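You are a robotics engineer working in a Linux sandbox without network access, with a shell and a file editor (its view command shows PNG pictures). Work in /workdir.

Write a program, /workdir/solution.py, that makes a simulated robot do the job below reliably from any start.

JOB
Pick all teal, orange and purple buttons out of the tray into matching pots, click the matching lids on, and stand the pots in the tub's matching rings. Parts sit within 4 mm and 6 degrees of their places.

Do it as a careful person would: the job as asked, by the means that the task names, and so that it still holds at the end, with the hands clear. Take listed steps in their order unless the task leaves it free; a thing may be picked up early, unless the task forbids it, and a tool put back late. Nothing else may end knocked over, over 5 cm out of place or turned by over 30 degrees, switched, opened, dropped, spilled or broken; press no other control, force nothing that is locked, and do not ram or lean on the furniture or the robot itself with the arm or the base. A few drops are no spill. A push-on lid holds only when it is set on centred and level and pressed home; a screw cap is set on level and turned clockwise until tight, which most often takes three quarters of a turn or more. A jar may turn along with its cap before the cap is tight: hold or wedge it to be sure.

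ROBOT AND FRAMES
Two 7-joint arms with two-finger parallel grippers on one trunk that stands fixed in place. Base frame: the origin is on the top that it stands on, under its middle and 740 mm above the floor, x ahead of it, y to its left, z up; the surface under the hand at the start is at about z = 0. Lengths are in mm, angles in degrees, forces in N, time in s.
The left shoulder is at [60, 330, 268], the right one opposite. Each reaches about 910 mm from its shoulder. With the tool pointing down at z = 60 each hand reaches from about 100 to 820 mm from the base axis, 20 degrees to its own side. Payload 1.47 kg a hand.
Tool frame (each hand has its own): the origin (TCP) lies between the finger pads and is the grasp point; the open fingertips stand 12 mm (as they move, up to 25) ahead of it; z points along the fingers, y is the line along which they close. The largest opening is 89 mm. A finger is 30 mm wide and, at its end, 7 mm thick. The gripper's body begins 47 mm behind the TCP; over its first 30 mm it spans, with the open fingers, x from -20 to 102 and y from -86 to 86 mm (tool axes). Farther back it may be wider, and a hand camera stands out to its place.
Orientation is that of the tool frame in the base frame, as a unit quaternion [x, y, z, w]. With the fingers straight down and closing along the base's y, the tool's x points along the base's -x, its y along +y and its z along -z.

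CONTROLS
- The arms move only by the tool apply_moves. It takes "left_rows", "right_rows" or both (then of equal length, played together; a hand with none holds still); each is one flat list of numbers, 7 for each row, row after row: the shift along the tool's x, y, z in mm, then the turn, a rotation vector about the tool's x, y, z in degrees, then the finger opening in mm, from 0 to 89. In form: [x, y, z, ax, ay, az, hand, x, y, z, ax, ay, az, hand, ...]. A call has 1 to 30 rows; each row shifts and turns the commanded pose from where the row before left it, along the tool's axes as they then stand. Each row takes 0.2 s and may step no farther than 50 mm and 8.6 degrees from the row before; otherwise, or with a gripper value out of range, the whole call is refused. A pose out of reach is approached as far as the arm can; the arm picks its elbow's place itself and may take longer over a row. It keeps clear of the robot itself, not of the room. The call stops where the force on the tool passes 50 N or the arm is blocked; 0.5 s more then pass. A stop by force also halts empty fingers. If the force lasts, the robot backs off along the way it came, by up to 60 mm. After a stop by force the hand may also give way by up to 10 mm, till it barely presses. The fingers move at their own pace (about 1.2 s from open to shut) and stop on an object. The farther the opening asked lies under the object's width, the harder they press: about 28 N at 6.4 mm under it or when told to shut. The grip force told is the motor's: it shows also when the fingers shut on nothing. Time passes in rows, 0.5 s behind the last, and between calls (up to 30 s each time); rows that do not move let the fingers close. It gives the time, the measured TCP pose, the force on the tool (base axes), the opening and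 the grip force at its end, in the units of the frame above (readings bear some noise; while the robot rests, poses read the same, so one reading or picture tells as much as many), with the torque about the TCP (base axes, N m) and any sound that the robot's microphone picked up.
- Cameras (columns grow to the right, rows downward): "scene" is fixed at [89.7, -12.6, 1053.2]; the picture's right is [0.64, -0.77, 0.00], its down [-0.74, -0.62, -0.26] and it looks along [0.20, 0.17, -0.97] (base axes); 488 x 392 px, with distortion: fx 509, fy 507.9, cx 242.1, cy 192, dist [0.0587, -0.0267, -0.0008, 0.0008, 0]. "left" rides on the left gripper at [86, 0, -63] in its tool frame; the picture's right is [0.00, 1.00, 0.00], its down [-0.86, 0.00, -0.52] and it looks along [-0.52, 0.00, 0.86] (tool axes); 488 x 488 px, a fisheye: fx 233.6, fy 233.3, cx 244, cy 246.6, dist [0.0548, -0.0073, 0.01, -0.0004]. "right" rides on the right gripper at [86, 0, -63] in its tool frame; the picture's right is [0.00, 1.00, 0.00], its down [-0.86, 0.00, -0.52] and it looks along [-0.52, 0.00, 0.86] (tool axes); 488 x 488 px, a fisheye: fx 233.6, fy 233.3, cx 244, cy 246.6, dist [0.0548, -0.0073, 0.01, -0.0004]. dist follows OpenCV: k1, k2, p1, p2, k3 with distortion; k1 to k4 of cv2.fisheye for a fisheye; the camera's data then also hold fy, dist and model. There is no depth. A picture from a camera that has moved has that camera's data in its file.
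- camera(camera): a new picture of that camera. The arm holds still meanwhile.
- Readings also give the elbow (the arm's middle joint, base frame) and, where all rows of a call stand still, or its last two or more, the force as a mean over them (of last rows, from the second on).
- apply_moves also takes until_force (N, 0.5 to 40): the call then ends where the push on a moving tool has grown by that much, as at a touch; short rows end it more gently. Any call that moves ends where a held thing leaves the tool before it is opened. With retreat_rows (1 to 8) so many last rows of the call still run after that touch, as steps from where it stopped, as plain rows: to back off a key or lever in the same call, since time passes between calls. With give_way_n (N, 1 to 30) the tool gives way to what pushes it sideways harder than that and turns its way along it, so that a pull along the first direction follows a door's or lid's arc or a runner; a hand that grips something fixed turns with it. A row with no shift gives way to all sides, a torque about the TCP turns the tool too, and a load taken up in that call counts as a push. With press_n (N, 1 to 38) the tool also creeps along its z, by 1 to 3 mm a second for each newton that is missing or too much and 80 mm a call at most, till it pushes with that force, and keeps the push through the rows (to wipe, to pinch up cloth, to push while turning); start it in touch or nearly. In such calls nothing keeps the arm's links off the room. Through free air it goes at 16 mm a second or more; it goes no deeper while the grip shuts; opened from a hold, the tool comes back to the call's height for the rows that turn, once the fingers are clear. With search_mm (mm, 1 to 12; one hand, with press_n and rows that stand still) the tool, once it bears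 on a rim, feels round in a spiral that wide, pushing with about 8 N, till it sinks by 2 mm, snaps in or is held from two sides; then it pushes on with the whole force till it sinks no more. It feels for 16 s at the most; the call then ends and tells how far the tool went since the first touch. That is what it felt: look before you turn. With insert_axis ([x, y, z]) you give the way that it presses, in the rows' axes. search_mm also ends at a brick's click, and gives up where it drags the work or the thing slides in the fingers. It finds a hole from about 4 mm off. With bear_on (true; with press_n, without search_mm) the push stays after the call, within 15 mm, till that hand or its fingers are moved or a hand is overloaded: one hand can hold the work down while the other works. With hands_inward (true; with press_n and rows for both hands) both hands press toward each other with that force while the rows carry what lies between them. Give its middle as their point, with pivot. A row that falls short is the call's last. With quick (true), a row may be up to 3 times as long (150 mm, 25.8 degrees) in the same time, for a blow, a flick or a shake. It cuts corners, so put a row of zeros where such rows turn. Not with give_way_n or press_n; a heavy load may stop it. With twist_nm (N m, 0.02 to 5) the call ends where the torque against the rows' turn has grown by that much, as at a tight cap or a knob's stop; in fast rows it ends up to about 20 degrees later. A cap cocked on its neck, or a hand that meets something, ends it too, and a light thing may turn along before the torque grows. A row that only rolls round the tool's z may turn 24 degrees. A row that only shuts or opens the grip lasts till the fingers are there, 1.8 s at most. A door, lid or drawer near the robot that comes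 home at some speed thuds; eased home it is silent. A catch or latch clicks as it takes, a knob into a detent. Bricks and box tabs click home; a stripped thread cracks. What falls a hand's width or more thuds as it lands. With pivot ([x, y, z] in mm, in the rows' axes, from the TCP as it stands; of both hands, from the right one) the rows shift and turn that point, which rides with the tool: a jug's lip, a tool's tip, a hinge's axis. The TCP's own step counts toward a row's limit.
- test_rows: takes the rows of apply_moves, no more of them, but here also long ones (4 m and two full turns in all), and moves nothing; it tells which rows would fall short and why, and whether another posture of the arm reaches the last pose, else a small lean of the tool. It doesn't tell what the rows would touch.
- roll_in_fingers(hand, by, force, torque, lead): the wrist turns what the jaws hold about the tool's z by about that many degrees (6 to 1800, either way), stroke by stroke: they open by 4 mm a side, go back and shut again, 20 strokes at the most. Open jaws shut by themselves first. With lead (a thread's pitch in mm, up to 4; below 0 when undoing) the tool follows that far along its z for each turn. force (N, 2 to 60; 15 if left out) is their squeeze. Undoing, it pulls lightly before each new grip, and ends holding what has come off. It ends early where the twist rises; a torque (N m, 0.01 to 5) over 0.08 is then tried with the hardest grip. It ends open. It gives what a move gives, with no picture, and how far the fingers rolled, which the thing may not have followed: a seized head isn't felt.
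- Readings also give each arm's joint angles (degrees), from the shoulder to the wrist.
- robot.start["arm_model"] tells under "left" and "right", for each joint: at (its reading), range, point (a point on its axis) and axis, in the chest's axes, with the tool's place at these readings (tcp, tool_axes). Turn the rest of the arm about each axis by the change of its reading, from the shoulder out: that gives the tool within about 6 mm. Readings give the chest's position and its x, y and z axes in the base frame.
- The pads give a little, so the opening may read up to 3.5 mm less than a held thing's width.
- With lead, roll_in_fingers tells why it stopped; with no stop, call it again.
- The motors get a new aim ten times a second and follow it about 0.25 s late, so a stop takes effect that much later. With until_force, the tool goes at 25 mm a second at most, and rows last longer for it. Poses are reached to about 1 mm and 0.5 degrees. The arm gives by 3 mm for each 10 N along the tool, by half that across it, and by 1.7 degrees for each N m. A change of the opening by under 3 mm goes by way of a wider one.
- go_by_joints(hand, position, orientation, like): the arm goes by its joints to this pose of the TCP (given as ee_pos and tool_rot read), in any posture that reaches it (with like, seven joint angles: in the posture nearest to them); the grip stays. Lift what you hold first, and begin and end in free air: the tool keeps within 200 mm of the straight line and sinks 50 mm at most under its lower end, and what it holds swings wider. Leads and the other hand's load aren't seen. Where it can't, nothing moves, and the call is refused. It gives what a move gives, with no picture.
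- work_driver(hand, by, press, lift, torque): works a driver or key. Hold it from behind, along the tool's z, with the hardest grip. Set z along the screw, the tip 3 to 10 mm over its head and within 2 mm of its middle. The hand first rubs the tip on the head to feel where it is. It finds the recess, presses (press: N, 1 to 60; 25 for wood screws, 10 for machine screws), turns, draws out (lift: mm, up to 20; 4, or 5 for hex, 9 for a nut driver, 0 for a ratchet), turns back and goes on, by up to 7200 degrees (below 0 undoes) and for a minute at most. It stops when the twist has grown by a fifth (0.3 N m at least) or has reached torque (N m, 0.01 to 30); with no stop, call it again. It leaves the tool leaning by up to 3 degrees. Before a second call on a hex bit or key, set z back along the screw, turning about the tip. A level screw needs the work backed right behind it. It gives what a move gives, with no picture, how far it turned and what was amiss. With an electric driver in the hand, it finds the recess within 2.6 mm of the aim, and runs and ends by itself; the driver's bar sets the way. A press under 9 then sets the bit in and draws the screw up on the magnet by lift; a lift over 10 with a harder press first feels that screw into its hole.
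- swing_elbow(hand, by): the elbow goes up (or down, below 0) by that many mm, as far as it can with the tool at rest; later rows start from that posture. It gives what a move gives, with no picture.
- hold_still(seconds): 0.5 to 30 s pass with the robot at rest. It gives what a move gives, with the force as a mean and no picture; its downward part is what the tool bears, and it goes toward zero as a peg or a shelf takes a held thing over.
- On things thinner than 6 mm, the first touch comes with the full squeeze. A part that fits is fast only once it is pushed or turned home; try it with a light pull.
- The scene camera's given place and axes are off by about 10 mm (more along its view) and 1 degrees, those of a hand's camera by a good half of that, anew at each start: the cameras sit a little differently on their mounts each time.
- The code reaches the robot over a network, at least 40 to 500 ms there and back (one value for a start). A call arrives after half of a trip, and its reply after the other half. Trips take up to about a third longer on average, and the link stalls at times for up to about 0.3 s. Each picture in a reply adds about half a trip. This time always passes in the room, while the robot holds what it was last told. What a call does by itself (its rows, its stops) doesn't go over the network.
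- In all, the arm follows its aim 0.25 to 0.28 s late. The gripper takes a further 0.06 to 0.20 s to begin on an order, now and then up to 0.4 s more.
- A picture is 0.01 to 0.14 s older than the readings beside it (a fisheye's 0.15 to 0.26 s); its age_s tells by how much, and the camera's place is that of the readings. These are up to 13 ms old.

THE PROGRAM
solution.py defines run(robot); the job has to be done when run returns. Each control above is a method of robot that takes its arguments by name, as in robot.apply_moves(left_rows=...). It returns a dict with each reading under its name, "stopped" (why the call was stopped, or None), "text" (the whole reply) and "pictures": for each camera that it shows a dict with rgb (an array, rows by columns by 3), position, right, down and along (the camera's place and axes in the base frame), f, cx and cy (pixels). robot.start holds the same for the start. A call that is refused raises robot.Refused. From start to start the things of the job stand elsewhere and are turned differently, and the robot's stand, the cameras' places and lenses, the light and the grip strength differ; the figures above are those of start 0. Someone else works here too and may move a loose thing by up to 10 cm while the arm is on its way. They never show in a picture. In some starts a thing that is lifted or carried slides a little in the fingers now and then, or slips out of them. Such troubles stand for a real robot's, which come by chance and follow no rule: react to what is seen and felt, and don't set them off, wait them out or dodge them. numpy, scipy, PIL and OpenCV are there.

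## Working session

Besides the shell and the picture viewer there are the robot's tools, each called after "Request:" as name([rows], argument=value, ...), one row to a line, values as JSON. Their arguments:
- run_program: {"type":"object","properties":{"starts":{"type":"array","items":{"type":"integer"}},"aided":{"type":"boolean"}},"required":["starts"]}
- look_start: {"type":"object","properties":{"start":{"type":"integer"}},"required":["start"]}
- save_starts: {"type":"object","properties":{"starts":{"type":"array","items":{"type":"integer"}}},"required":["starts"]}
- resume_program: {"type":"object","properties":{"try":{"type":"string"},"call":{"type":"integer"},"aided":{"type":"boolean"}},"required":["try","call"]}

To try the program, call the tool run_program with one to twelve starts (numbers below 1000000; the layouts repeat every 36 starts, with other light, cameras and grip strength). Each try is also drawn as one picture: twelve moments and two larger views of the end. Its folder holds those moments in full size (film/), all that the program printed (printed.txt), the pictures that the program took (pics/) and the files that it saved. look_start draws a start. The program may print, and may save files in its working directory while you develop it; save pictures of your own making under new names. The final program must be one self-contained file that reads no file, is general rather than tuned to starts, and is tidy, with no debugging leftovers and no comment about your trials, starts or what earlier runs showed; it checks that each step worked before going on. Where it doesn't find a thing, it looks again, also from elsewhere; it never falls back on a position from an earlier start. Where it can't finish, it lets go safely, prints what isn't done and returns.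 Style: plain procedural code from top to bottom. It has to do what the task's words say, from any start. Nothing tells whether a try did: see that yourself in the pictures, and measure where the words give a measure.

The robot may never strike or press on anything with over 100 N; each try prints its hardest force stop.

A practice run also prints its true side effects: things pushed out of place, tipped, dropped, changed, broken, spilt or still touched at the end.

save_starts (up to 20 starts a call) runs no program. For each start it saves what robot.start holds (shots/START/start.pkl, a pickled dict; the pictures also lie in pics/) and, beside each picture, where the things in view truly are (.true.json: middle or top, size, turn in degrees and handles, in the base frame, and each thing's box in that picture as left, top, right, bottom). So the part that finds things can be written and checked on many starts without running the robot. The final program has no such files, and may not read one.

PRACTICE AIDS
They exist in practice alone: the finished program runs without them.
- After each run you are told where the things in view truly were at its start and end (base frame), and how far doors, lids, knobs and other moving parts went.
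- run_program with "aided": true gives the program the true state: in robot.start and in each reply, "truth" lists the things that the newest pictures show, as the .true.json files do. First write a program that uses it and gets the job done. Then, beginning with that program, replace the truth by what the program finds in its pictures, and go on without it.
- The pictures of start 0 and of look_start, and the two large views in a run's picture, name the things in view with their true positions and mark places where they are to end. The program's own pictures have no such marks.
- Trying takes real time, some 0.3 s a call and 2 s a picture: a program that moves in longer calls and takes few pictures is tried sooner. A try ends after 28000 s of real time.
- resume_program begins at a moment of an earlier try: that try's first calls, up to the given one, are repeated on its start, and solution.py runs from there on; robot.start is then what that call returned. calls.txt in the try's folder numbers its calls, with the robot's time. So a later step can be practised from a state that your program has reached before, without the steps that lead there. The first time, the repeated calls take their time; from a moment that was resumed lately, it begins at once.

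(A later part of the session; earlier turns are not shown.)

View /workdir/tmp/a.png

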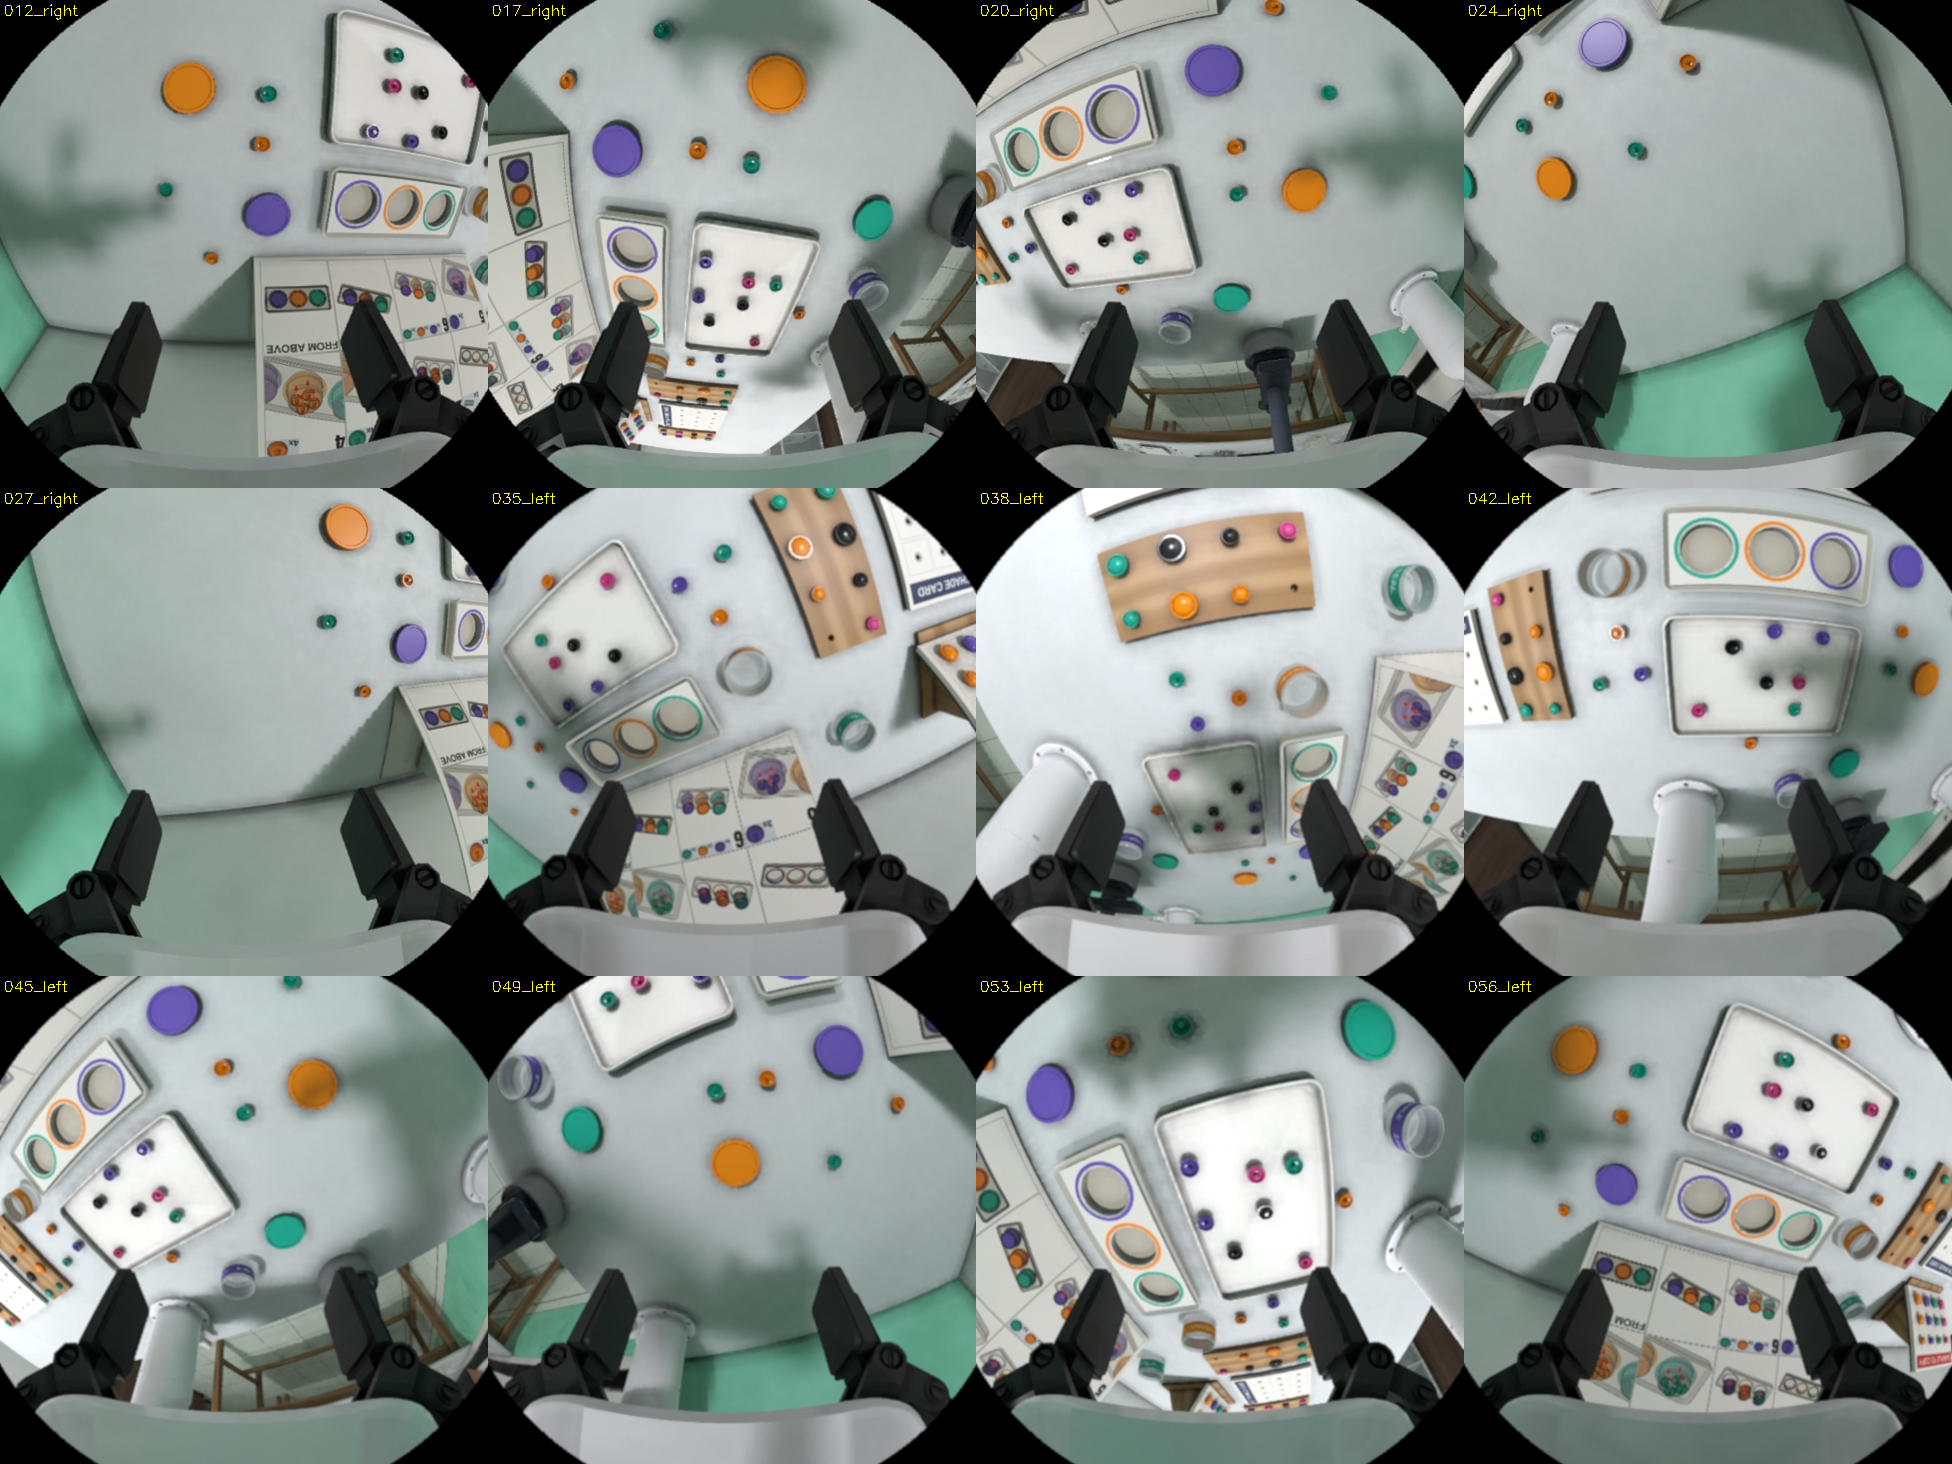

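Request:
run_program(starts=[0,2,6,9,12,16,22,24,26,30,32,33])

```text
start 0: the program ran to its end; ended at 63 s after 48 calls; force stops 0; side effects: none; picture: runs/009_start0/film.png
truly, at the start (base frame, mm): order tub middle [453.0, 138.0, 12.0], turned -94.0 degrees; teal button pot middle [362.0, 322.0, 21.0], turned 1.0 degrees; teal coat button middle [527.0, 433.0, 7.0], turned 89.0 degrees; teal coat button middle [284.0, -91.0, 7.0], turned 112.0 degrees; teal coat button middle [182.0, 132.0, 7.0], turned -171.0 degrees; teal coat button middle [121.0, 108.0, 7.0], turned 119.0 degrees; orange button pot middle [461.0, 324.0, 21.0], turned -89.0 degrees; orange coat button middle [287.0, 213.0, 11.0], turned 65.0 degrees; orange coat button middle [292.0, 277.0, 7.0], turned 124.0 degrees; orange coat button middle [353.0, 263.0, 7.0], turned -101.0 degrees; orange coat button middle [131.0, 48.0, 7.0], turned -24.0 degrees; purple button pot middle [245.0, 345.0, 21.0], turned -68.0 degrees; purple coat button middle [150.0, 176.0, 7.0], turned 168.0 degrees; purple coat button middle [175.0, 272.0, 7.0], turned -152.0 degrees; purple coat button middle [161.0, -53.0, 7.0], turned 8.0 degrees; teal snap lid middle [405.0, -165.0, 5.0], turned 141.0 degrees
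truly, at the end (base frame, mm): order tub middle [453.0, 138.0, 12.0], turned -94.0 degrees; teal button pot middle [362.0, 322.0, 21.0], turned 1.0 degrees; teal coat button middle [527.0, 433.0, 7.0], turned 89.0 degrees; teal coat button middle [284.0, -91.0, 7.0], turned 112.0 degrees; teal coat button middle [182.0, 132.0, 7.0], turned -171.0 degrees; teal coat button middle [121.0, 108.0, 7.0], turned 119.0 degrees; orange button pot middle [461.0, 324.0, 21.0], turned -89.0 degrees; orange coat button middle [287.0, 213.0, 11.0], turned 65.0 degrees; orange coat button middle [292.0, 277.0, 7.0], turned 124.0 degrees; orange coat button middle [353.0, 263.0, 7.0], turned -101.0 degrees; orange coat button middle [131.0, 48.0, 7.0], turned -24.0 degrees; purple button pot middle [245.0, 345.0, 21.0], turned -68.0 degrees; purple coat button middle [150.0, 176.0, 7.0], turned 168.0 degrees; purple coat button middle [175.0, 272.0, 7.0], turned -152.0 degrees; purple coat button middle [161.0, -53.0, 7.0], turned 8.0 degrees; teal snap lid middle [405.0, -165.0, 5.0], turned 141.0 degrees

start 2: the program ran to its end; ended at 76 s after 49 calls; force stops 0; side effects: none; picture: runs/009_start2/film.png
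truly, at the start (base frame, mm): order tub middle [455.0, -97.0, 12.0], turned -92.0 degrees; teal button pot middle [354.0, 93.0, 21.0], turned 5.0 degrees; teal coat button middle [160.0, -91.0, 7.0], turned -80.0 degrees; teal coat button middle [420.0, -371.0, 7.0], turned 150.0 degrees; teal coat button middle [164.0, -3.0, 7.0], turned -111.0 degrees; teal coat button middle [373.0, -297.0, 7.0], turned -94.0 degrees; orange button pot middle [458.0, 139.0, 21.0], turned -16.0 degrees; orange coat button middle [278.0, 58.0, 7.0], turned -132.0 degrees; orange coat button middle [306.0, -302.0, 7.0], turned 174.0 degrees; orange coat button middle [344.0, -256.0, 7.0], turned -122.0 degrees; orange coat button middle [284.0, -257.0, 7.0], turned -71.0 degrees; purple button pot middle [263.0, 137.0, 21.0], turned 84.0 degrees; purple coat button middle [132.0, 82.0, 7.0], turned -30.0 degrees; purple coat button middle [229.0, -71.0, 11.0], turned 17.0 degrees; purple coat button middle [201.0, 135.0, 7.0], turned 63.0 degrees; teal snap lid middle [202.0, -343.0, 5.0], turned -87.0 degrees
truly, at the end (base frame, mm): order tub middle [455.0, -97.0, 12.0], turned -92.0 degrees; teal button pot middle [354.0, 93.0, 21.0], turned 5.0 degrees; teal coat button middle [160.0, -91.0, 7.0], turned -80.0 degrees; teal coat button middle [420.0, -371.0, 7.0], turned 150.0 degrees; teal coat button middle [164.0, -3.0, 7.0], turned -111.0 degrees; teal coat button middle [373.0, -297.0, 7.0], turned -94.0 degrees; orange button pot middle [458.0, 139.0, 21.0], turned -16.0 degrees; orange coat button middle [278.0, 58.0, 7.0], turned -132.0 degrees; orange coat button middle [306.0, -302.0, 7.0], turned 174.0 degrees; orange coat button middle [344.0, -256.0, 7.0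], turned -122.0 degrees; orange coat button middle [284.0, -257.0, 7.0], turned -71.0 degrees; purple button pot middle [263.0, 137.0, 21.0], turned 84.0 degrees; purple coat button middle [132.0, 82.0, 7.0], turned -30.0 degrees; purple coat button middle [229.0, -71.0, 11.0], turned 17.0 degrees; purple coat button middle [201.0, 135.0, 7.0], turned 63.0 degrees; teal snap lid middle [202.0, -343.0, 5.0], turned -87.0 degrees

start 6: the program ran to its end; ended at 60 s after 48 calls; force stops 0; side effects: none; picture: runs/009_start6/film.png
truly, at the start (base frame, mm): order tub middle [445.0, 120.0, 12.0], turned -90.0 degrees; teal button pot middle [361.0, 326.0, 21.0], turned -100.0 degrees; teal coat button middle [291.0, 167.0, 11.0], turned 136.0 degrees; teal coat button middle [179.0, 159.0, 7.0], turned -7.0 degrees; teal coat button middle [154.0, 275.0, 7.0], turned 124.0 degrees; teal coat button middle [439.0, -133.0, 7.0], turned 85.0 degrees; orange button pot middle [450.0, 342.0, 21.0], turned 167.0 degrees; orange coat button middle [305.0, 368.0, 7.0], turned 91.0 degrees; orange coat button middle [362.0, -67.0, 7.0], turned 97.0 degrees; orange coat button middle [214.0, 276.0, 7.0], turned 5.0 degrees; orange coat button middle [235.0, 38.0, 11.0], turned -96.0 degrees; purple button pot middle [93.0, 115.0, 21.0], turned 92.0 degrees; purple coat button middle [169.0, 201.0, 7.0], turned 48.0 degrees; purple coat button middle [344.0, 18.0, 11.0], turned -53.0 degrees; purple coat button middle [342.0, -170.0, 7.0], turned -174.0 degrees; teal snap lid middle [290.0, -60.0, 5.0], turned 76.0 degrees
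truly, at the end (base frame, mm): order tub middle [445.0, 120.0, 12.0], turned -90.0 degrees; teal button pot middle [361.0, 326.0, 21.0], turned -100.0 degrees; teal coat button middle [291.0, 167.0, 11.0], turned 136.0 degrees; teal coat button middle [179.0, 159.0, 7.0], turned -7.0 degrees; teal coat button middle [154.0, 275.0, 7.0], turned 124.0 degrees; teal coat button middle [439.0, -133.0, 7.0], turned 85.0 degrees; orange button pot middle [450.0, 342.0, 21.0], turned 167.0 degrees; orange coat button middle [305.0, 368.0, 7.0], turned 91.0 degrees; orange coat button middle [362.0, -67.0, 7.0], turned 97.0 degrees; orange coat button middle [214.0, 276.0, 7.0], turned 5.0 degrees; orange coat button middle [235.0, 38.0, 11.0], turned -96.0 degrees; purple button pot middle [93.0, 115.0, 21.0], turned 92.0 degrees; purple coat button middle [169.0, 201.0, 7.0], turned 48.0 degrees; purple coat button middle [344.0, 18.0, 11.0], turned -53.0 degrees; purple coat button middle [342.0, -170.0, 7.0], turned -174.0 degrees; teal snap lid middle [290.0, -60.0, 5.0], turned 76.0 degrees

start 9: the program ran to its end; ended at 81 s after 48 calls; force stops 0; side effects: none; picture: runs/009_start9/film.png
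truly, at the start (base frame, mm): order tub middle [447.0, 120.0, 12.0], turned -90.0 degrees; teal button pot middle [367.0, 321.0, 21.0], turned 104.0 degrees; teal coat button middle [242.0, 272.0, 7.0], turned -102.0 degrees; teal coat button middle [126.0, 0.0, 7.0], turned -9.0 degrees; teal coat button middle [238.0, -38.0, 7.0], turned 151.0 degrees; teal coat button middle [321.0, 209.0, 11.0], turned 174.0 degrees; orange button pot middle [491.0, 303.0, 21.0], turned -104.0 degrees; orange coat button middle [165.0, -57.0, 7.0], turned 97.0 degrees; orange coat button middle [597.0, 369.0, 7.0], turned -18.0 degrees; orange coat button middle [139.0, 214.0, 7.0], turned 67.0 degrees; orange coat button middle [231.0, 22.0, 11.0], turned -28.0 degrees; purple button pot middle [278.0, 332.0, 21.0], turned -93.0 degrees; purple coat button middle [272.0, -138.0, 7.0], turned 15.0 degrees; purple coat button middle [130.0, 52.0, 7.0], turned -141.0 degrees; purple coat button middle [198.0, 296.0, 7.0], turned -54.0 degrees; teal snap lid middle [312.0, -59.0, 5.0], turned 71.0 degrees
truly, at the end (base frame, mm): order tub middle [447.0, 120.0, 12.0], turned -90.0 degrees; teal button pot middle [367.0, 321.0, 21.0], turned 104.0 degrees; teal coat button middle [242.0, 272.0, 7.0], turned -102.0 degrees; teal coat button middle [126.0, 0.0, 7.0], turned -9.0 degrees; teal coat button middle [238.0, -38.0, 7.0], turned 151.0 degrees; teal coat button middle [321.0, 209.0, 11.0], turned 174.0 degrees; orange button pot middle [491.0, 303.0, 21.0], turned -104.0 degrees; orange coat button middle [165.0, -57.0, 7.0], turned 97.0 degrees; orange coat button middle [597.0, 369.0, 7.0], turned -18.0 degrees; orange coat button middle [139.0, 214.0, 7.0], turned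 67.0 degrees; orange coat button middle [231.0, 22.0, 11.0], turned -28.0 degrees; purple button pot middle [278.0, 332.0, 21.0], turned -93.0 degrees; purple coat button middle [272.0, -138.0, 7.0], turned 15.0 degrees; purple coat button middle [130.0, 52.0, 7.0], turned -141.0 degrees; purple coat button middle [198.0, 296.0, 7.0], turned -54.0 degrees; teal snap lid middle [312.0, -59.0, 5.0], turned 71.0 degrees

start 12: the program ran to its end; ended at 56 s after 48 calls; force stops 0; side effects: none; picture: runs/009_start12/film.png
truly, at the start (base frame, mm): order tub middle [449.0, 207.0, 12.0], turned -95.0 degrees; teal button pot middle [376.0, 444.0, 21.0], turned -119.0 degrees; teal coat button middle [339.0, -27.0, 7.0], turned -112.0 degrees; teal coat button middle [279.0, 137.0, 11.0], turned -97.0 degrees; teal coat button middle [344.0, 184.0, 11.0], turned 43.0 degrees; teal coat button middle [233.0, 269.0, 11.0], turned 7.0 degrees; orange button pot middle [459.0, 414.0, 21.0], turned -87.0 degrees; orange coat button middle [341.0, 362.0, 7.0], turned 162.0 degrees; orange coat button middle [284.0, 384.0, 7.0], turned 113.0 degrees; orange coat button middle [173.0, 163.0, 7.0], turned -11.0 degrees; orange coat button middle [535.0, 492.0, 7.0], turned 1.0 degrees; purple button pot middle [240.0, 446.0, 21.0], turned 102.0 degrees; purple coat button middle [499.0, 30.0, 7.0], turned 163.0 degrees; purple coat button middle [188.0, 374.0, 7.0], turned -10.0 degrees; purple coat button middle [269.0, 34.0, 7.0], turned -150.0 degrees; teal snap lid middle [590.0, -79.0, 5.0], turned 73.0 degrees
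truly, at the end (base frame, mm): order tub middle [449.0, 207.0, 12.0], turned -95.0 degrees; teal button pot middle [376.0, 444.0, 21.0], turned -119.0 degrees; teal coat button middle [339.0, -27.0, 7.0], turned -112.0 degrees; teal coat button middle [279.0, 137.0, 11.0], turned -97.0 degrees; teal coat button middle [344.0, 184.0, 11.0], turned 43.0 degrees; teal coat button middle [233.0, 269.0, 11.0], turned 7.0 degrees; orange button pot middle [459.0, 414.0, 21.0], turned -87.0 degrees; orange coat button middle [341.0, 362.0, 7.0], turned 162.0 degrees; orange coat button middle [284.0, 384.0, 7.0], turned 113.0 degrees; orange coat button middle [173.0, 163.0, 7.0], turned -11.0 degrees; orange coat button middle [535.0, 492.0, 7.0], turned 1.0 degrees; purple button pot middle [240.0, 446.0, 21.0], turned 102.0 degrees; purple coat button middle [499.0, 30.0, 7.0], turned 163.0 degrees; purple coat button middle [188.0, 374.0, 7.0], turned -10.0 degrees; purple coat button middle [269.0, 34.0, 7.0], turned -150.0 degrees; teal snap lid middle [590.0, -79.0, 5.0], turned 73.0 degrees

start 16: the program ran to its end; ended at 67 s after 48 calls; force stops 0; side effects: none; picture: runs/009_start16/film.png
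truly, at the start (base frame, mm): order tub middle [445.0, 120.0, 12.0], turned -90.0 degrees; teal button pot middle [374.0, 305.0, 21.0], turned -93.0 degrees; teal coat button middle [315.0, 14.0, 11.0], turned 20.0 degrees; teal coat button middle [141.0, 106.0, 7.0], turned 112.0 degrees; teal coat button middle [372.0, -55.0, 7.0], turned -114.0 degrees; teal coat button middle [442.0, 280.0, 7.0], turned 97.0 degrees; orange button pot middle [475.0, 347.0, 21.0], turned -86.0 degrees; orange coat button middle [248.0, -45.0, 7.0], turned 12.0 degrees; orange coat button middle [123.0, 13.0, 7.0], turned -108.0 degrees; orange coat button middle [157.0, 153.0, 7.0], turned -94.0 degrees; orange coat button middle [148.0, 57.0, 7.0], turned -72.0 degrees; purple button pot middle [291.0, 330.0, 21.0], turned -64.0 degrees; purple coat button middle [157.0, 273.0, 7.0], turned -111.0 degrees; purple coat button middle [149.0, 319.0, 7.0], turned -124.0 degrees; purple coat button middle [340.0, 112.0, 11.0], turned 75.0 degrees; teal snap lid middle [286.0, -157.0, 5.0], turned -62.0 degrees
truly, at the end (base frame, mm): order tub middle [445.0, 120.0, 12.0], turned -90.0 degrees; teal button pot middle [374.0, 305.0, 21.0], turned -93.0 degrees; teal coat button middle [315.0, 14.0, 11.0], turned 20.0 degrees; teal coat button middle [141.0, 106.0, 7.0], turned 112.0 degrees; teal coat button middle [372.0, -55.0, 7.0], turned -114.0 degrees; teal coat button middle [442.0, 280.0, 7.0], turned 97.0 degrees; orange button pot middle [475.0, 347.0, 21.0], turned -86.0 degrees; orange coat button middle [248.0, -45.0, 7.0], turned 12.0 degrees; orange coat button middle [123.0, 13.0, 7.0], turned -108.0 degrees; orange coat button middle [157.0, 153.0, 7.0],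 turned -94.0 degrees; orange coat button middle [148.0, 57.0, 7.0], turned -72.0 degrees; purple button pot middle [291.0, 330.0, 21.0], turned -64.0 degrees; purple coat button middle [157.0, 273.0, 7.0], turned -111.0 degrees; purple coat button middle [149.0, 319.0, 7.0], turned -124.0 degrees; purple coat button middle [340.0, 112.0, 11.0], turned 75.0 degrees; teal snap lid middle [286.0, -157.0, 5.0], turned -62.0 degrees

start 22: the program ran to its end; ended at 64 s after 48 calls; force stops 0; side effects: none; picture: runs/009_start22/film.png
truly, at the start (base frame, mm): order tub middle [440.0, 170.0, 12.0], turned -91.0 degrees; teal button pot middle [362.0, 357.0, 21.0], turned -172.0 degrees; teal coat button middle [327.0, 111.0, 11.0], turned 125.0 degrees; teal coat button middle [356.0, -44.0, 7.0], turned -37.0 degrees; teal coat button middle [488.0, 323.0, 7.0], turned -50.0 degrees; teal coat button middle [174.0, 107.0, 7.0], turned 176.0 degrees; orange button pot middle [472.0, 396.0, 21.0], turned 22.0 degrees; orange coat button middle [194.0, 354.0, 7.0], turned 1.0 degrees; orange coat button middle [340.0, 23.0, 7.0], turned 85.0 degrees; orange coat button middle [276.0, 0.0, 7.0], turned -56.0 degrees; orange coat button middle [244.0, 175.0, 11.0], turned -1.0 degrees; purple button pot middle [271.0, 384.0, 21.0], turned -79.0 degrees; purple coat button middle [232.0, 69.0, 11.0], turned -146.0 degrees; purple coat button middle [130.0, 27.0, 7.0], turned -178.0 degrees; purple coat button middle [149.0, 281.0, 7.0], turned 167.0 degrees; teal snap lid middle [272.0, -101.0, 5.0], turned -16.0 degrees
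truly, at the end (base frame, mm): order tub middle [440.0, 170.0, 12.0], turned -91.0 degrees; teal button pot middle [362.0, 357.0, 21.0], turned -172.0 degrees; teal coat button middle [327.0, 111.0, 11.0], turned 125.0 degrees; teal coat button middle [356.0, -44.0, 7.0], turned -37.0 degrees; teal coat button middle [488.0, 323.0, 7.0], turned -50.0 degrees; teal coat button middle [174.0, 107.0, 7.0], turned 176.0 degrees; orange button pot middle [472.0, 396.0, 21.0], turned 22.0 degrees; orange coat button middle [194.0, 354.0, 7.0], turned 1.0 degrees; orange coat button middle [340.0, 23.0, 7.0], turned 85.0 degrees; orange coat button middle [276.0, 0.0, 7.0], turned -56.0 degrees; orange coat button middle [244.0, 175.0, 11.0], turned -1.0 degrees; purple button pot middle [271.0, 384.0, 21.0], turned -79.0 degrees; purple coat button middle [232.0, 69.0, 11.0], turned -146.0 degrees; purple coat button middle [130.0, 27.0, 7.0], turned -178.0 degrees; purple coat button middle [149.0, 281.0, 7.0], turned 167.0 degrees; teal snap lid middle [272.0, -101.0, 5.0], turned -16.0 degrees

start 24: the program ran to its end; ended at 73 s after 48 calls; force stops 0; side effects: none; picture: runs/009_start24/film.png
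truly, at the start (base frame, mm): order tub middle [395.0, 220.0, 12.0], turned -90.0 degrees; teal button pot middle [317.0, 396.0, 21.0], turned 145.0 degrees; teal coat button middle [378.0, 65.0, 7.0], turned 155.0 degrees; teal coat button middle [175.0, 139.0, 11.0], turned -41.0 degrees; teal coat button middle [113.0, 179.0, 7.0], turned 78.0 degrees; teal coat button middle [245.0, 269.0, 11.0], turned 73.0 degrees; orange button pot middle [408.0, 453.0, 21.0], turned 91.0 degrees; orange coat button middle [307.0, 29.0, 7.0], turned -140.0 degrees; orange coat button middle [248.0, 388.0, 7.0], turned -124.0 degrees; orange coat button middle [102.0, 68.0, 7.0], turned -27.0 degrees; orange coat button middle [219.0, 435.0, 7.0], turned 144.0 degrees; purple button pot middle [141.0, 423.0, 21.0], turned -102.0 degrees; purple coat button middle [146.0, -22.0, 7.0], turned 127.0 degrees; purple coat button middle [438.0, 63.0, 7.0], turned -16.0 degrees; purple coat button middle [51.0, 215.0, 7.0], turned 43.0 degrees; teal snap lid middle [221.0, 40.0, 5.0], turned 94.0 degrees
truly, at the end (base frame, mm): order tub middle [395.0, 220.0, 12.0], turned -90.0 degrees; teal button pot middle [317.0, 396.0, 21.0], turned 145.0 degrees; teal coat button middle [378.0, 65.0, 7.0], turned 155.0 degrees; teal coat button middle [175.0, 139.0, 11.0], turned -41.0 degrees; teal coat button middle [113.0, 179.0, 7.0], turned 78.0 degrees; teal coat button middle [245.0, 269.0, 11.0], turned 73.0 degrees; orange button pot middle [408.0, 453.0, 21.0], turned 91.0 degrees; orange coat button middle [307.0, 29.0, 7.0], turned -140.0 degrees; orange coat button middle [248.0, 388.0, 7.0], turned -124.0 degrees; orange coat button middle [102.0, 68.0, 7.0], turned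 -27.0 degrees; orange coat button middle [219.0, 435.0, 7.0], turned 144.0 degrees; purple button pot middle [141.0, 423.0, 21.0], turned -102.0 degrees; purple coat button middle [146.0, -22.0, 7.0], turned 127.0 degrees; purple coat button middle [438.0, 63.0, 7.0], turned -16.0 degrees; purple coat button middle [51.0, 215.0, 7.0], turned 43.0 degrees; teal snap lid middle [221.0, 40.0, 5.0], turned 94.0 degrees

start 26: the program ran to its end; ended at 69 s after 48 calls; force stops 0; side effects: none; picture: runs/009_start26/film.png
truly, at the start (base frame, mm): order tub middle [445.0, 120.0, 12.0], turned -90.0 degrees; teal button pot middle [369.0, 341.0, 21.0], turned -85.0 degrees; teal coat button middle [478.0, -46.0, 7.0], turned 46.0 degrees; teal coat button middle [229.0, 278.0, 7.0], turned -7.0 degrees; teal coat button middle [96.0, 135.0, 7.0], turned 79.0 degrees; teal coat button middle [374.0, -64.0, 7.0], turned -121.0 degrees; orange button pot middle [541.0, 289.0, 21.0], turned 99.0 degrees; orange coat button middle [336.0, 40.0, 11.0], turned -74.0 degrees; orange coat button middle [218.0, 329.0, 7.0], turned -89.0 degrees; orange coat button middle [373.0, -149.0, 7.0], turned 116.0 degrees; orange coat button middle [153.0, 324.0, 7.0], turned -166.0 degrees; purple button pot middle [288.0, 312.0, 21.0], turned -92.0 degrees; purple coat button middle [200.0, 157.0, 7.0], turned 12.0 degrees; purple coat button middle [191.0, -52.0, 7.0], turned -83.0 degrees; purple coat button middle [236.0, -119.0, 7.0], turned -26.0 degrees; teal snap lid middle [285.0, -58.0, 5.0], turned 89.0 degrees
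truly, at the end (base frame, mm): order tub middle [445.0, 120.0, 12.0], turned -90.0 degrees; teal button pot middle [369.0, 341.0, 21.0], turned -85.0 degrees; teal coat button middle [478.0, -46.0, 7.0], turned 46.0 degrees; teal coat button middle [229.0, 278.0, 7.0], turned -7.0 degrees; teal coat button middle [96.0, 135.0, 7.0], turned 79.0 degrees; teal coat button middle [374.0, -64.0, 7.0], turned -121.0 degrees; orange button pot middle [541.0, 289.0, 21.0], turned 99.0 degrees; orange coat button middle [336.0, 40.0, 11.0], turned -74.0 degrees; orange coat button middle [218.0, 329.0, 7.0], turned -89.0 degrees; orange coat button middle [373.0, -149.0, 7.0], turned 116.0 degrees; orange coat button middle [153.0, 324.0, 7.0], turned -166.0 degrees; purple button pot middle [288.0, 312.0, 21.0], turned -92.0 degrees; purple coat button middle [200.0, 157.0, 7.0], turned 12.0 degrees; purple coat button middle [191.0, -52.0, 7.0], turned -83.0 degrees; purple coat button middle [236.0, -119.0, 7.0], turned -26.0 degrees; teal snap lid middle [285.0, -58.0, 5.0], turned 89.0 degrees

start 30: the program ran to its end; ended at 62 s after 48 calls; force stops 0; side effects: none; picture: runs/009_start30/film.png
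truly, at the start (base frame, mm): order tub middle [445.0, 120.0, 12.0], turned -90.0 degrees; teal button pot middle [379.0, 350.0, 21.0], turned -87.0 degrees; teal coat button middle [142.0, 120.0, 7.0], turned -52.0 degrees; teal coat button middle [227.0, -41.0, 7.0], turned -43.0 degrees; teal coat button middle [223.0, 137.0, 11.0], turned 105.0 degrees; teal coat button middle [291.0, 188.0, 11.0], turned -168.0 degrees; orange button pot middle [465.0, 299.0, 21.0], turned -169.0 degrees; orange coat button middle [250.0, -183.0, 7.0], turned 161.0 degrees; orange coat button middle [359.0, 279.0, 7.0], turned 123.0 degrees; orange coat button middle [356.0, 15.0, 11.0], turned 49.0 degrees; orange coat button middle [471.0, -46.0, 7.0], turned -128.0 degrees; purple button pot middle [287.0, 292.0, 21.0], turned -89.0 degrees; purple coat button middle [232.0, 30.0, 11.0], turned 77.0 degrees; purple coat button middle [157.0, 267.0, 7.0], turned -137.0 degrees; purple coat button middle [240.0, 81.0, 11.0], turned -25.0 degrees; teal snap lid middle [497.0, -159.0, 5.0], turned 0.0 degrees
truly, at the end (base frame, mm): order tub middle [445.0, 120.0, 12.0], turned -90.0 degrees; teal button pot middle [379.0, 350.0, 21.0], turned -87.0 degrees; teal coat button middle [142.0, 120.0, 7.0], turned -52.0 degrees; teal coat button middle [227.0, -41.0, 7.0], turned -43.0 degrees; teal coat button middle [223.0, 137.0, 11.0], turned 105.0 degrees; teal coat button middle [291.0, 188.0, 11.0], turned -168.0 degrees; orange button pot middle [465.0, 299.0, 21.0], turned -169.0 degrees; orange coat button middle [250.0, -183.0, 7.0], turned 161.0 degrees; orange coat button middle [359.0, 279.0, 7.0], turned 123.0 degrees; orange coat button middle [356.0, 15.0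, 11.0], turned 49.0 degrees; orange coat button middle [471.0, -46.0, 7.0], turned -128.0 degrees; purple button pot middle [287.0, 292.0, 21.0], turned -89.0 degrees; purple coat button middle [232.0, 30.0, 11.0], turned 77.0 degrees; purple coat button middle [157.0, 267.0, 7.0], turned -137.0 degrees; purple coat button middle [240.0, 81.0, 11.0], turned -25.0 degrees; teal snap lid middle [497.0, -159.0, 5.0], turned 0.0 degrees

start 32: the program ran to its end; ended at 64 s after 48 calls; force stops 0; side effects: none; picture: runs/009_start32/film.png
truly, at the start (base frame, mm): order tub middle [453.0, 1.0, 12.0], turned -88.0 degrees; teal button pot middle [588.0, 291.0, 21.0], turned 145.0 degrees; teal coat button middle [229.0, 14.0, 11.0], turned -16.0 degrees; teal coat button middle [328.0, -284.0, 7.0], turned -79.0 degrees; teal coat button middle [255.0, 162.0, 7.0], turned -112.0 degrees; teal coat button middle [387.0, -162.0, 7.0], turned 24.0 degrees; orange button pot middle [337.0, 234.0, 21.0], turned 98.0 degrees; orange coat button middle [115.0, 82.0, 7.0], turned -126.0 degrees; orange coat button middle [217.0, 203.0, 7.0], turned -147.0 degrees; orange coat button middle [347.0, -71.0, 11.0], turned -40.0 degrees; orange coat button middle [354.0, -212.0, 7.0], turned 16.0 degrees; purple button pot middle [106.0, 151.0, 21.0], turned 174.0 degrees; purple coat button middle [253.0, 251.0, 7.0], turned 146.0 degrees; purple coat button middle [175.0, -137.0, 7.0], turned -14.0 degrees; purple coat button middle [271.0, -184.0, 7.0], turned -107.0 degrees; teal snap lid middle [407.0, -328.0, 5.0], turned -159.0 degrees
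truly, at the end (base frame, mm): order tub middle [453.0, 1.0, 12.0], turned -88.0 degrees; teal button pot middle [588.0, 291.0, 21.0], turned 145.0 degrees; teal coat button middle [229.0, 14.0, 11.0], turned -16.0 degrees; teal coat button middle [328.0, -284.0, 7.0], turned -79.0 degrees; teal coat button middle [255.0, 162.0, 7.0], turned -112.0 degrees; teal coat button middle [387.0, -162.0, 7.0], turned 24.0 degrees; orange button pot middle [337.0, 234.0, 21.0], turned 98.0 degrees; orange coat button middle [115.0, 82.0, 7.0], turned -126.0 degrees; orange coat button middle [217.0, 203.0, 7.0], turned -147.0 degrees; orange coat button middle [347.0, -71.0, 11.0], turned -40.0 degrees; orange coat button middle [354.0, -212.0, 7.0], turned 16.0 degrees; purple button pot middle [106.0, 151.0, 21.0], turned 174.0 degrees; purple coat button middle [253.0, 251.0, 7.0], turned 146.0 degrees; purple coat button middle [175.0, -137.0, 7.0], turned -14.0 degrees; purple coat button middle [271.0, -184.0, 7.0], turned -107.0 degrees; teal snap lid middle [407.0, -328.0, 5.0], turned -159.0 degrees

start 33: the program ran to its end; ended at 64 s after 48 calls; force stops 0; side effects: none; picture: runs/009_start33/film.png
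truly, at the start (base frame, mm): order tub middle [453.0, 81.0, 12.0], turned -88.0 degrees; teal button pot middle [350.0, 282.0, 21.0], turned -93.0 degrees; teal coat button middle [181.0, 208.0, 7.0], turned -162.0 degrees; teal coat button middle [553.0, -220.0, 7.0], turned 10.0 degrees; teal coat button middle [274.0, -102.0, 7.0], turned 63.0 degrees; teal coat button middle [284.0, 112.0, 11.0], turned -176.0 degrees; orange button pot middle [453.0, 290.0, 21.0], turned -127.0 degrees; orange coat button middle [403.0, -161.0, 7.0], turned 80.0 degrees; orange coat button middle [179.0, -92.0, 7.0], turned -23.0 degrees; orange coat button middle [159.0, 114.0, 7.0], turned 101.0 degrees; orange coat button middle [357.0, 220.0, 7.0], turned -179.0 degrees; purple button pot middle [266.0, 287.0, 21.0], turned -107.0 degrees; purple coat button middle [209.0, -139.0, 7.0], turned 45.0 degrees; purple coat button middle [272.0, -26.0, 11.0], turned -146.0 degrees; purple coat button middle [171.0, 3.0, 7.0], turned -54.0 degrees; teal snap lid middle [390.0, -285.0, 5.0], turned -20.0 degrees
truly, at the end (base frame, mm): order tub middle [453.0, 81.0, 12.0], turned -88.0 degrees; teal button pot middle [350.0, 282.0, 21.0], turned -93.0 degrees; teal coat button middle [181.0, 208.0, 7.0], turned -162.0 degrees; teal coat button middle [553.0, -220.0, 7.0], turned 10.0 degrees; teal coat button middle [274.0, -102.0, 7.0], turned 63.0 degrees; teal coat button middle [284.0, 112.0, 11.0], turned -176.0 degrees; orange button pot middle [453.0, 290.0, 21.0], turned -127.0 degrees; orange coat button middle [403.0, -161.0, 7.0], turned 80.0 degrees; orange coat button middle [179.0, -92.0, 7.0], turned -23.0 degrees; orange coat button middle [159.0, 114.0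, 7.0], turned 101.0 degrees; orange coat button middle [357.0, 220.0, 7.0], turned -179.0 degrees; purple button pot middle [266.0, 287.0, 21.0], turned -107.0 degrees; purple coat button middle [209.0, -139.0, 7.0], turned 45.0 degrees; purple coat button middle [272.0, -26.0, 11.0], turned -146.0 degrees; purple coat button middle [171.0, 3.0, 7.0], turned -54.0 degrees; teal snap lid middle [390.0, -285.0, 5.0], turned -20.0 degrees
```

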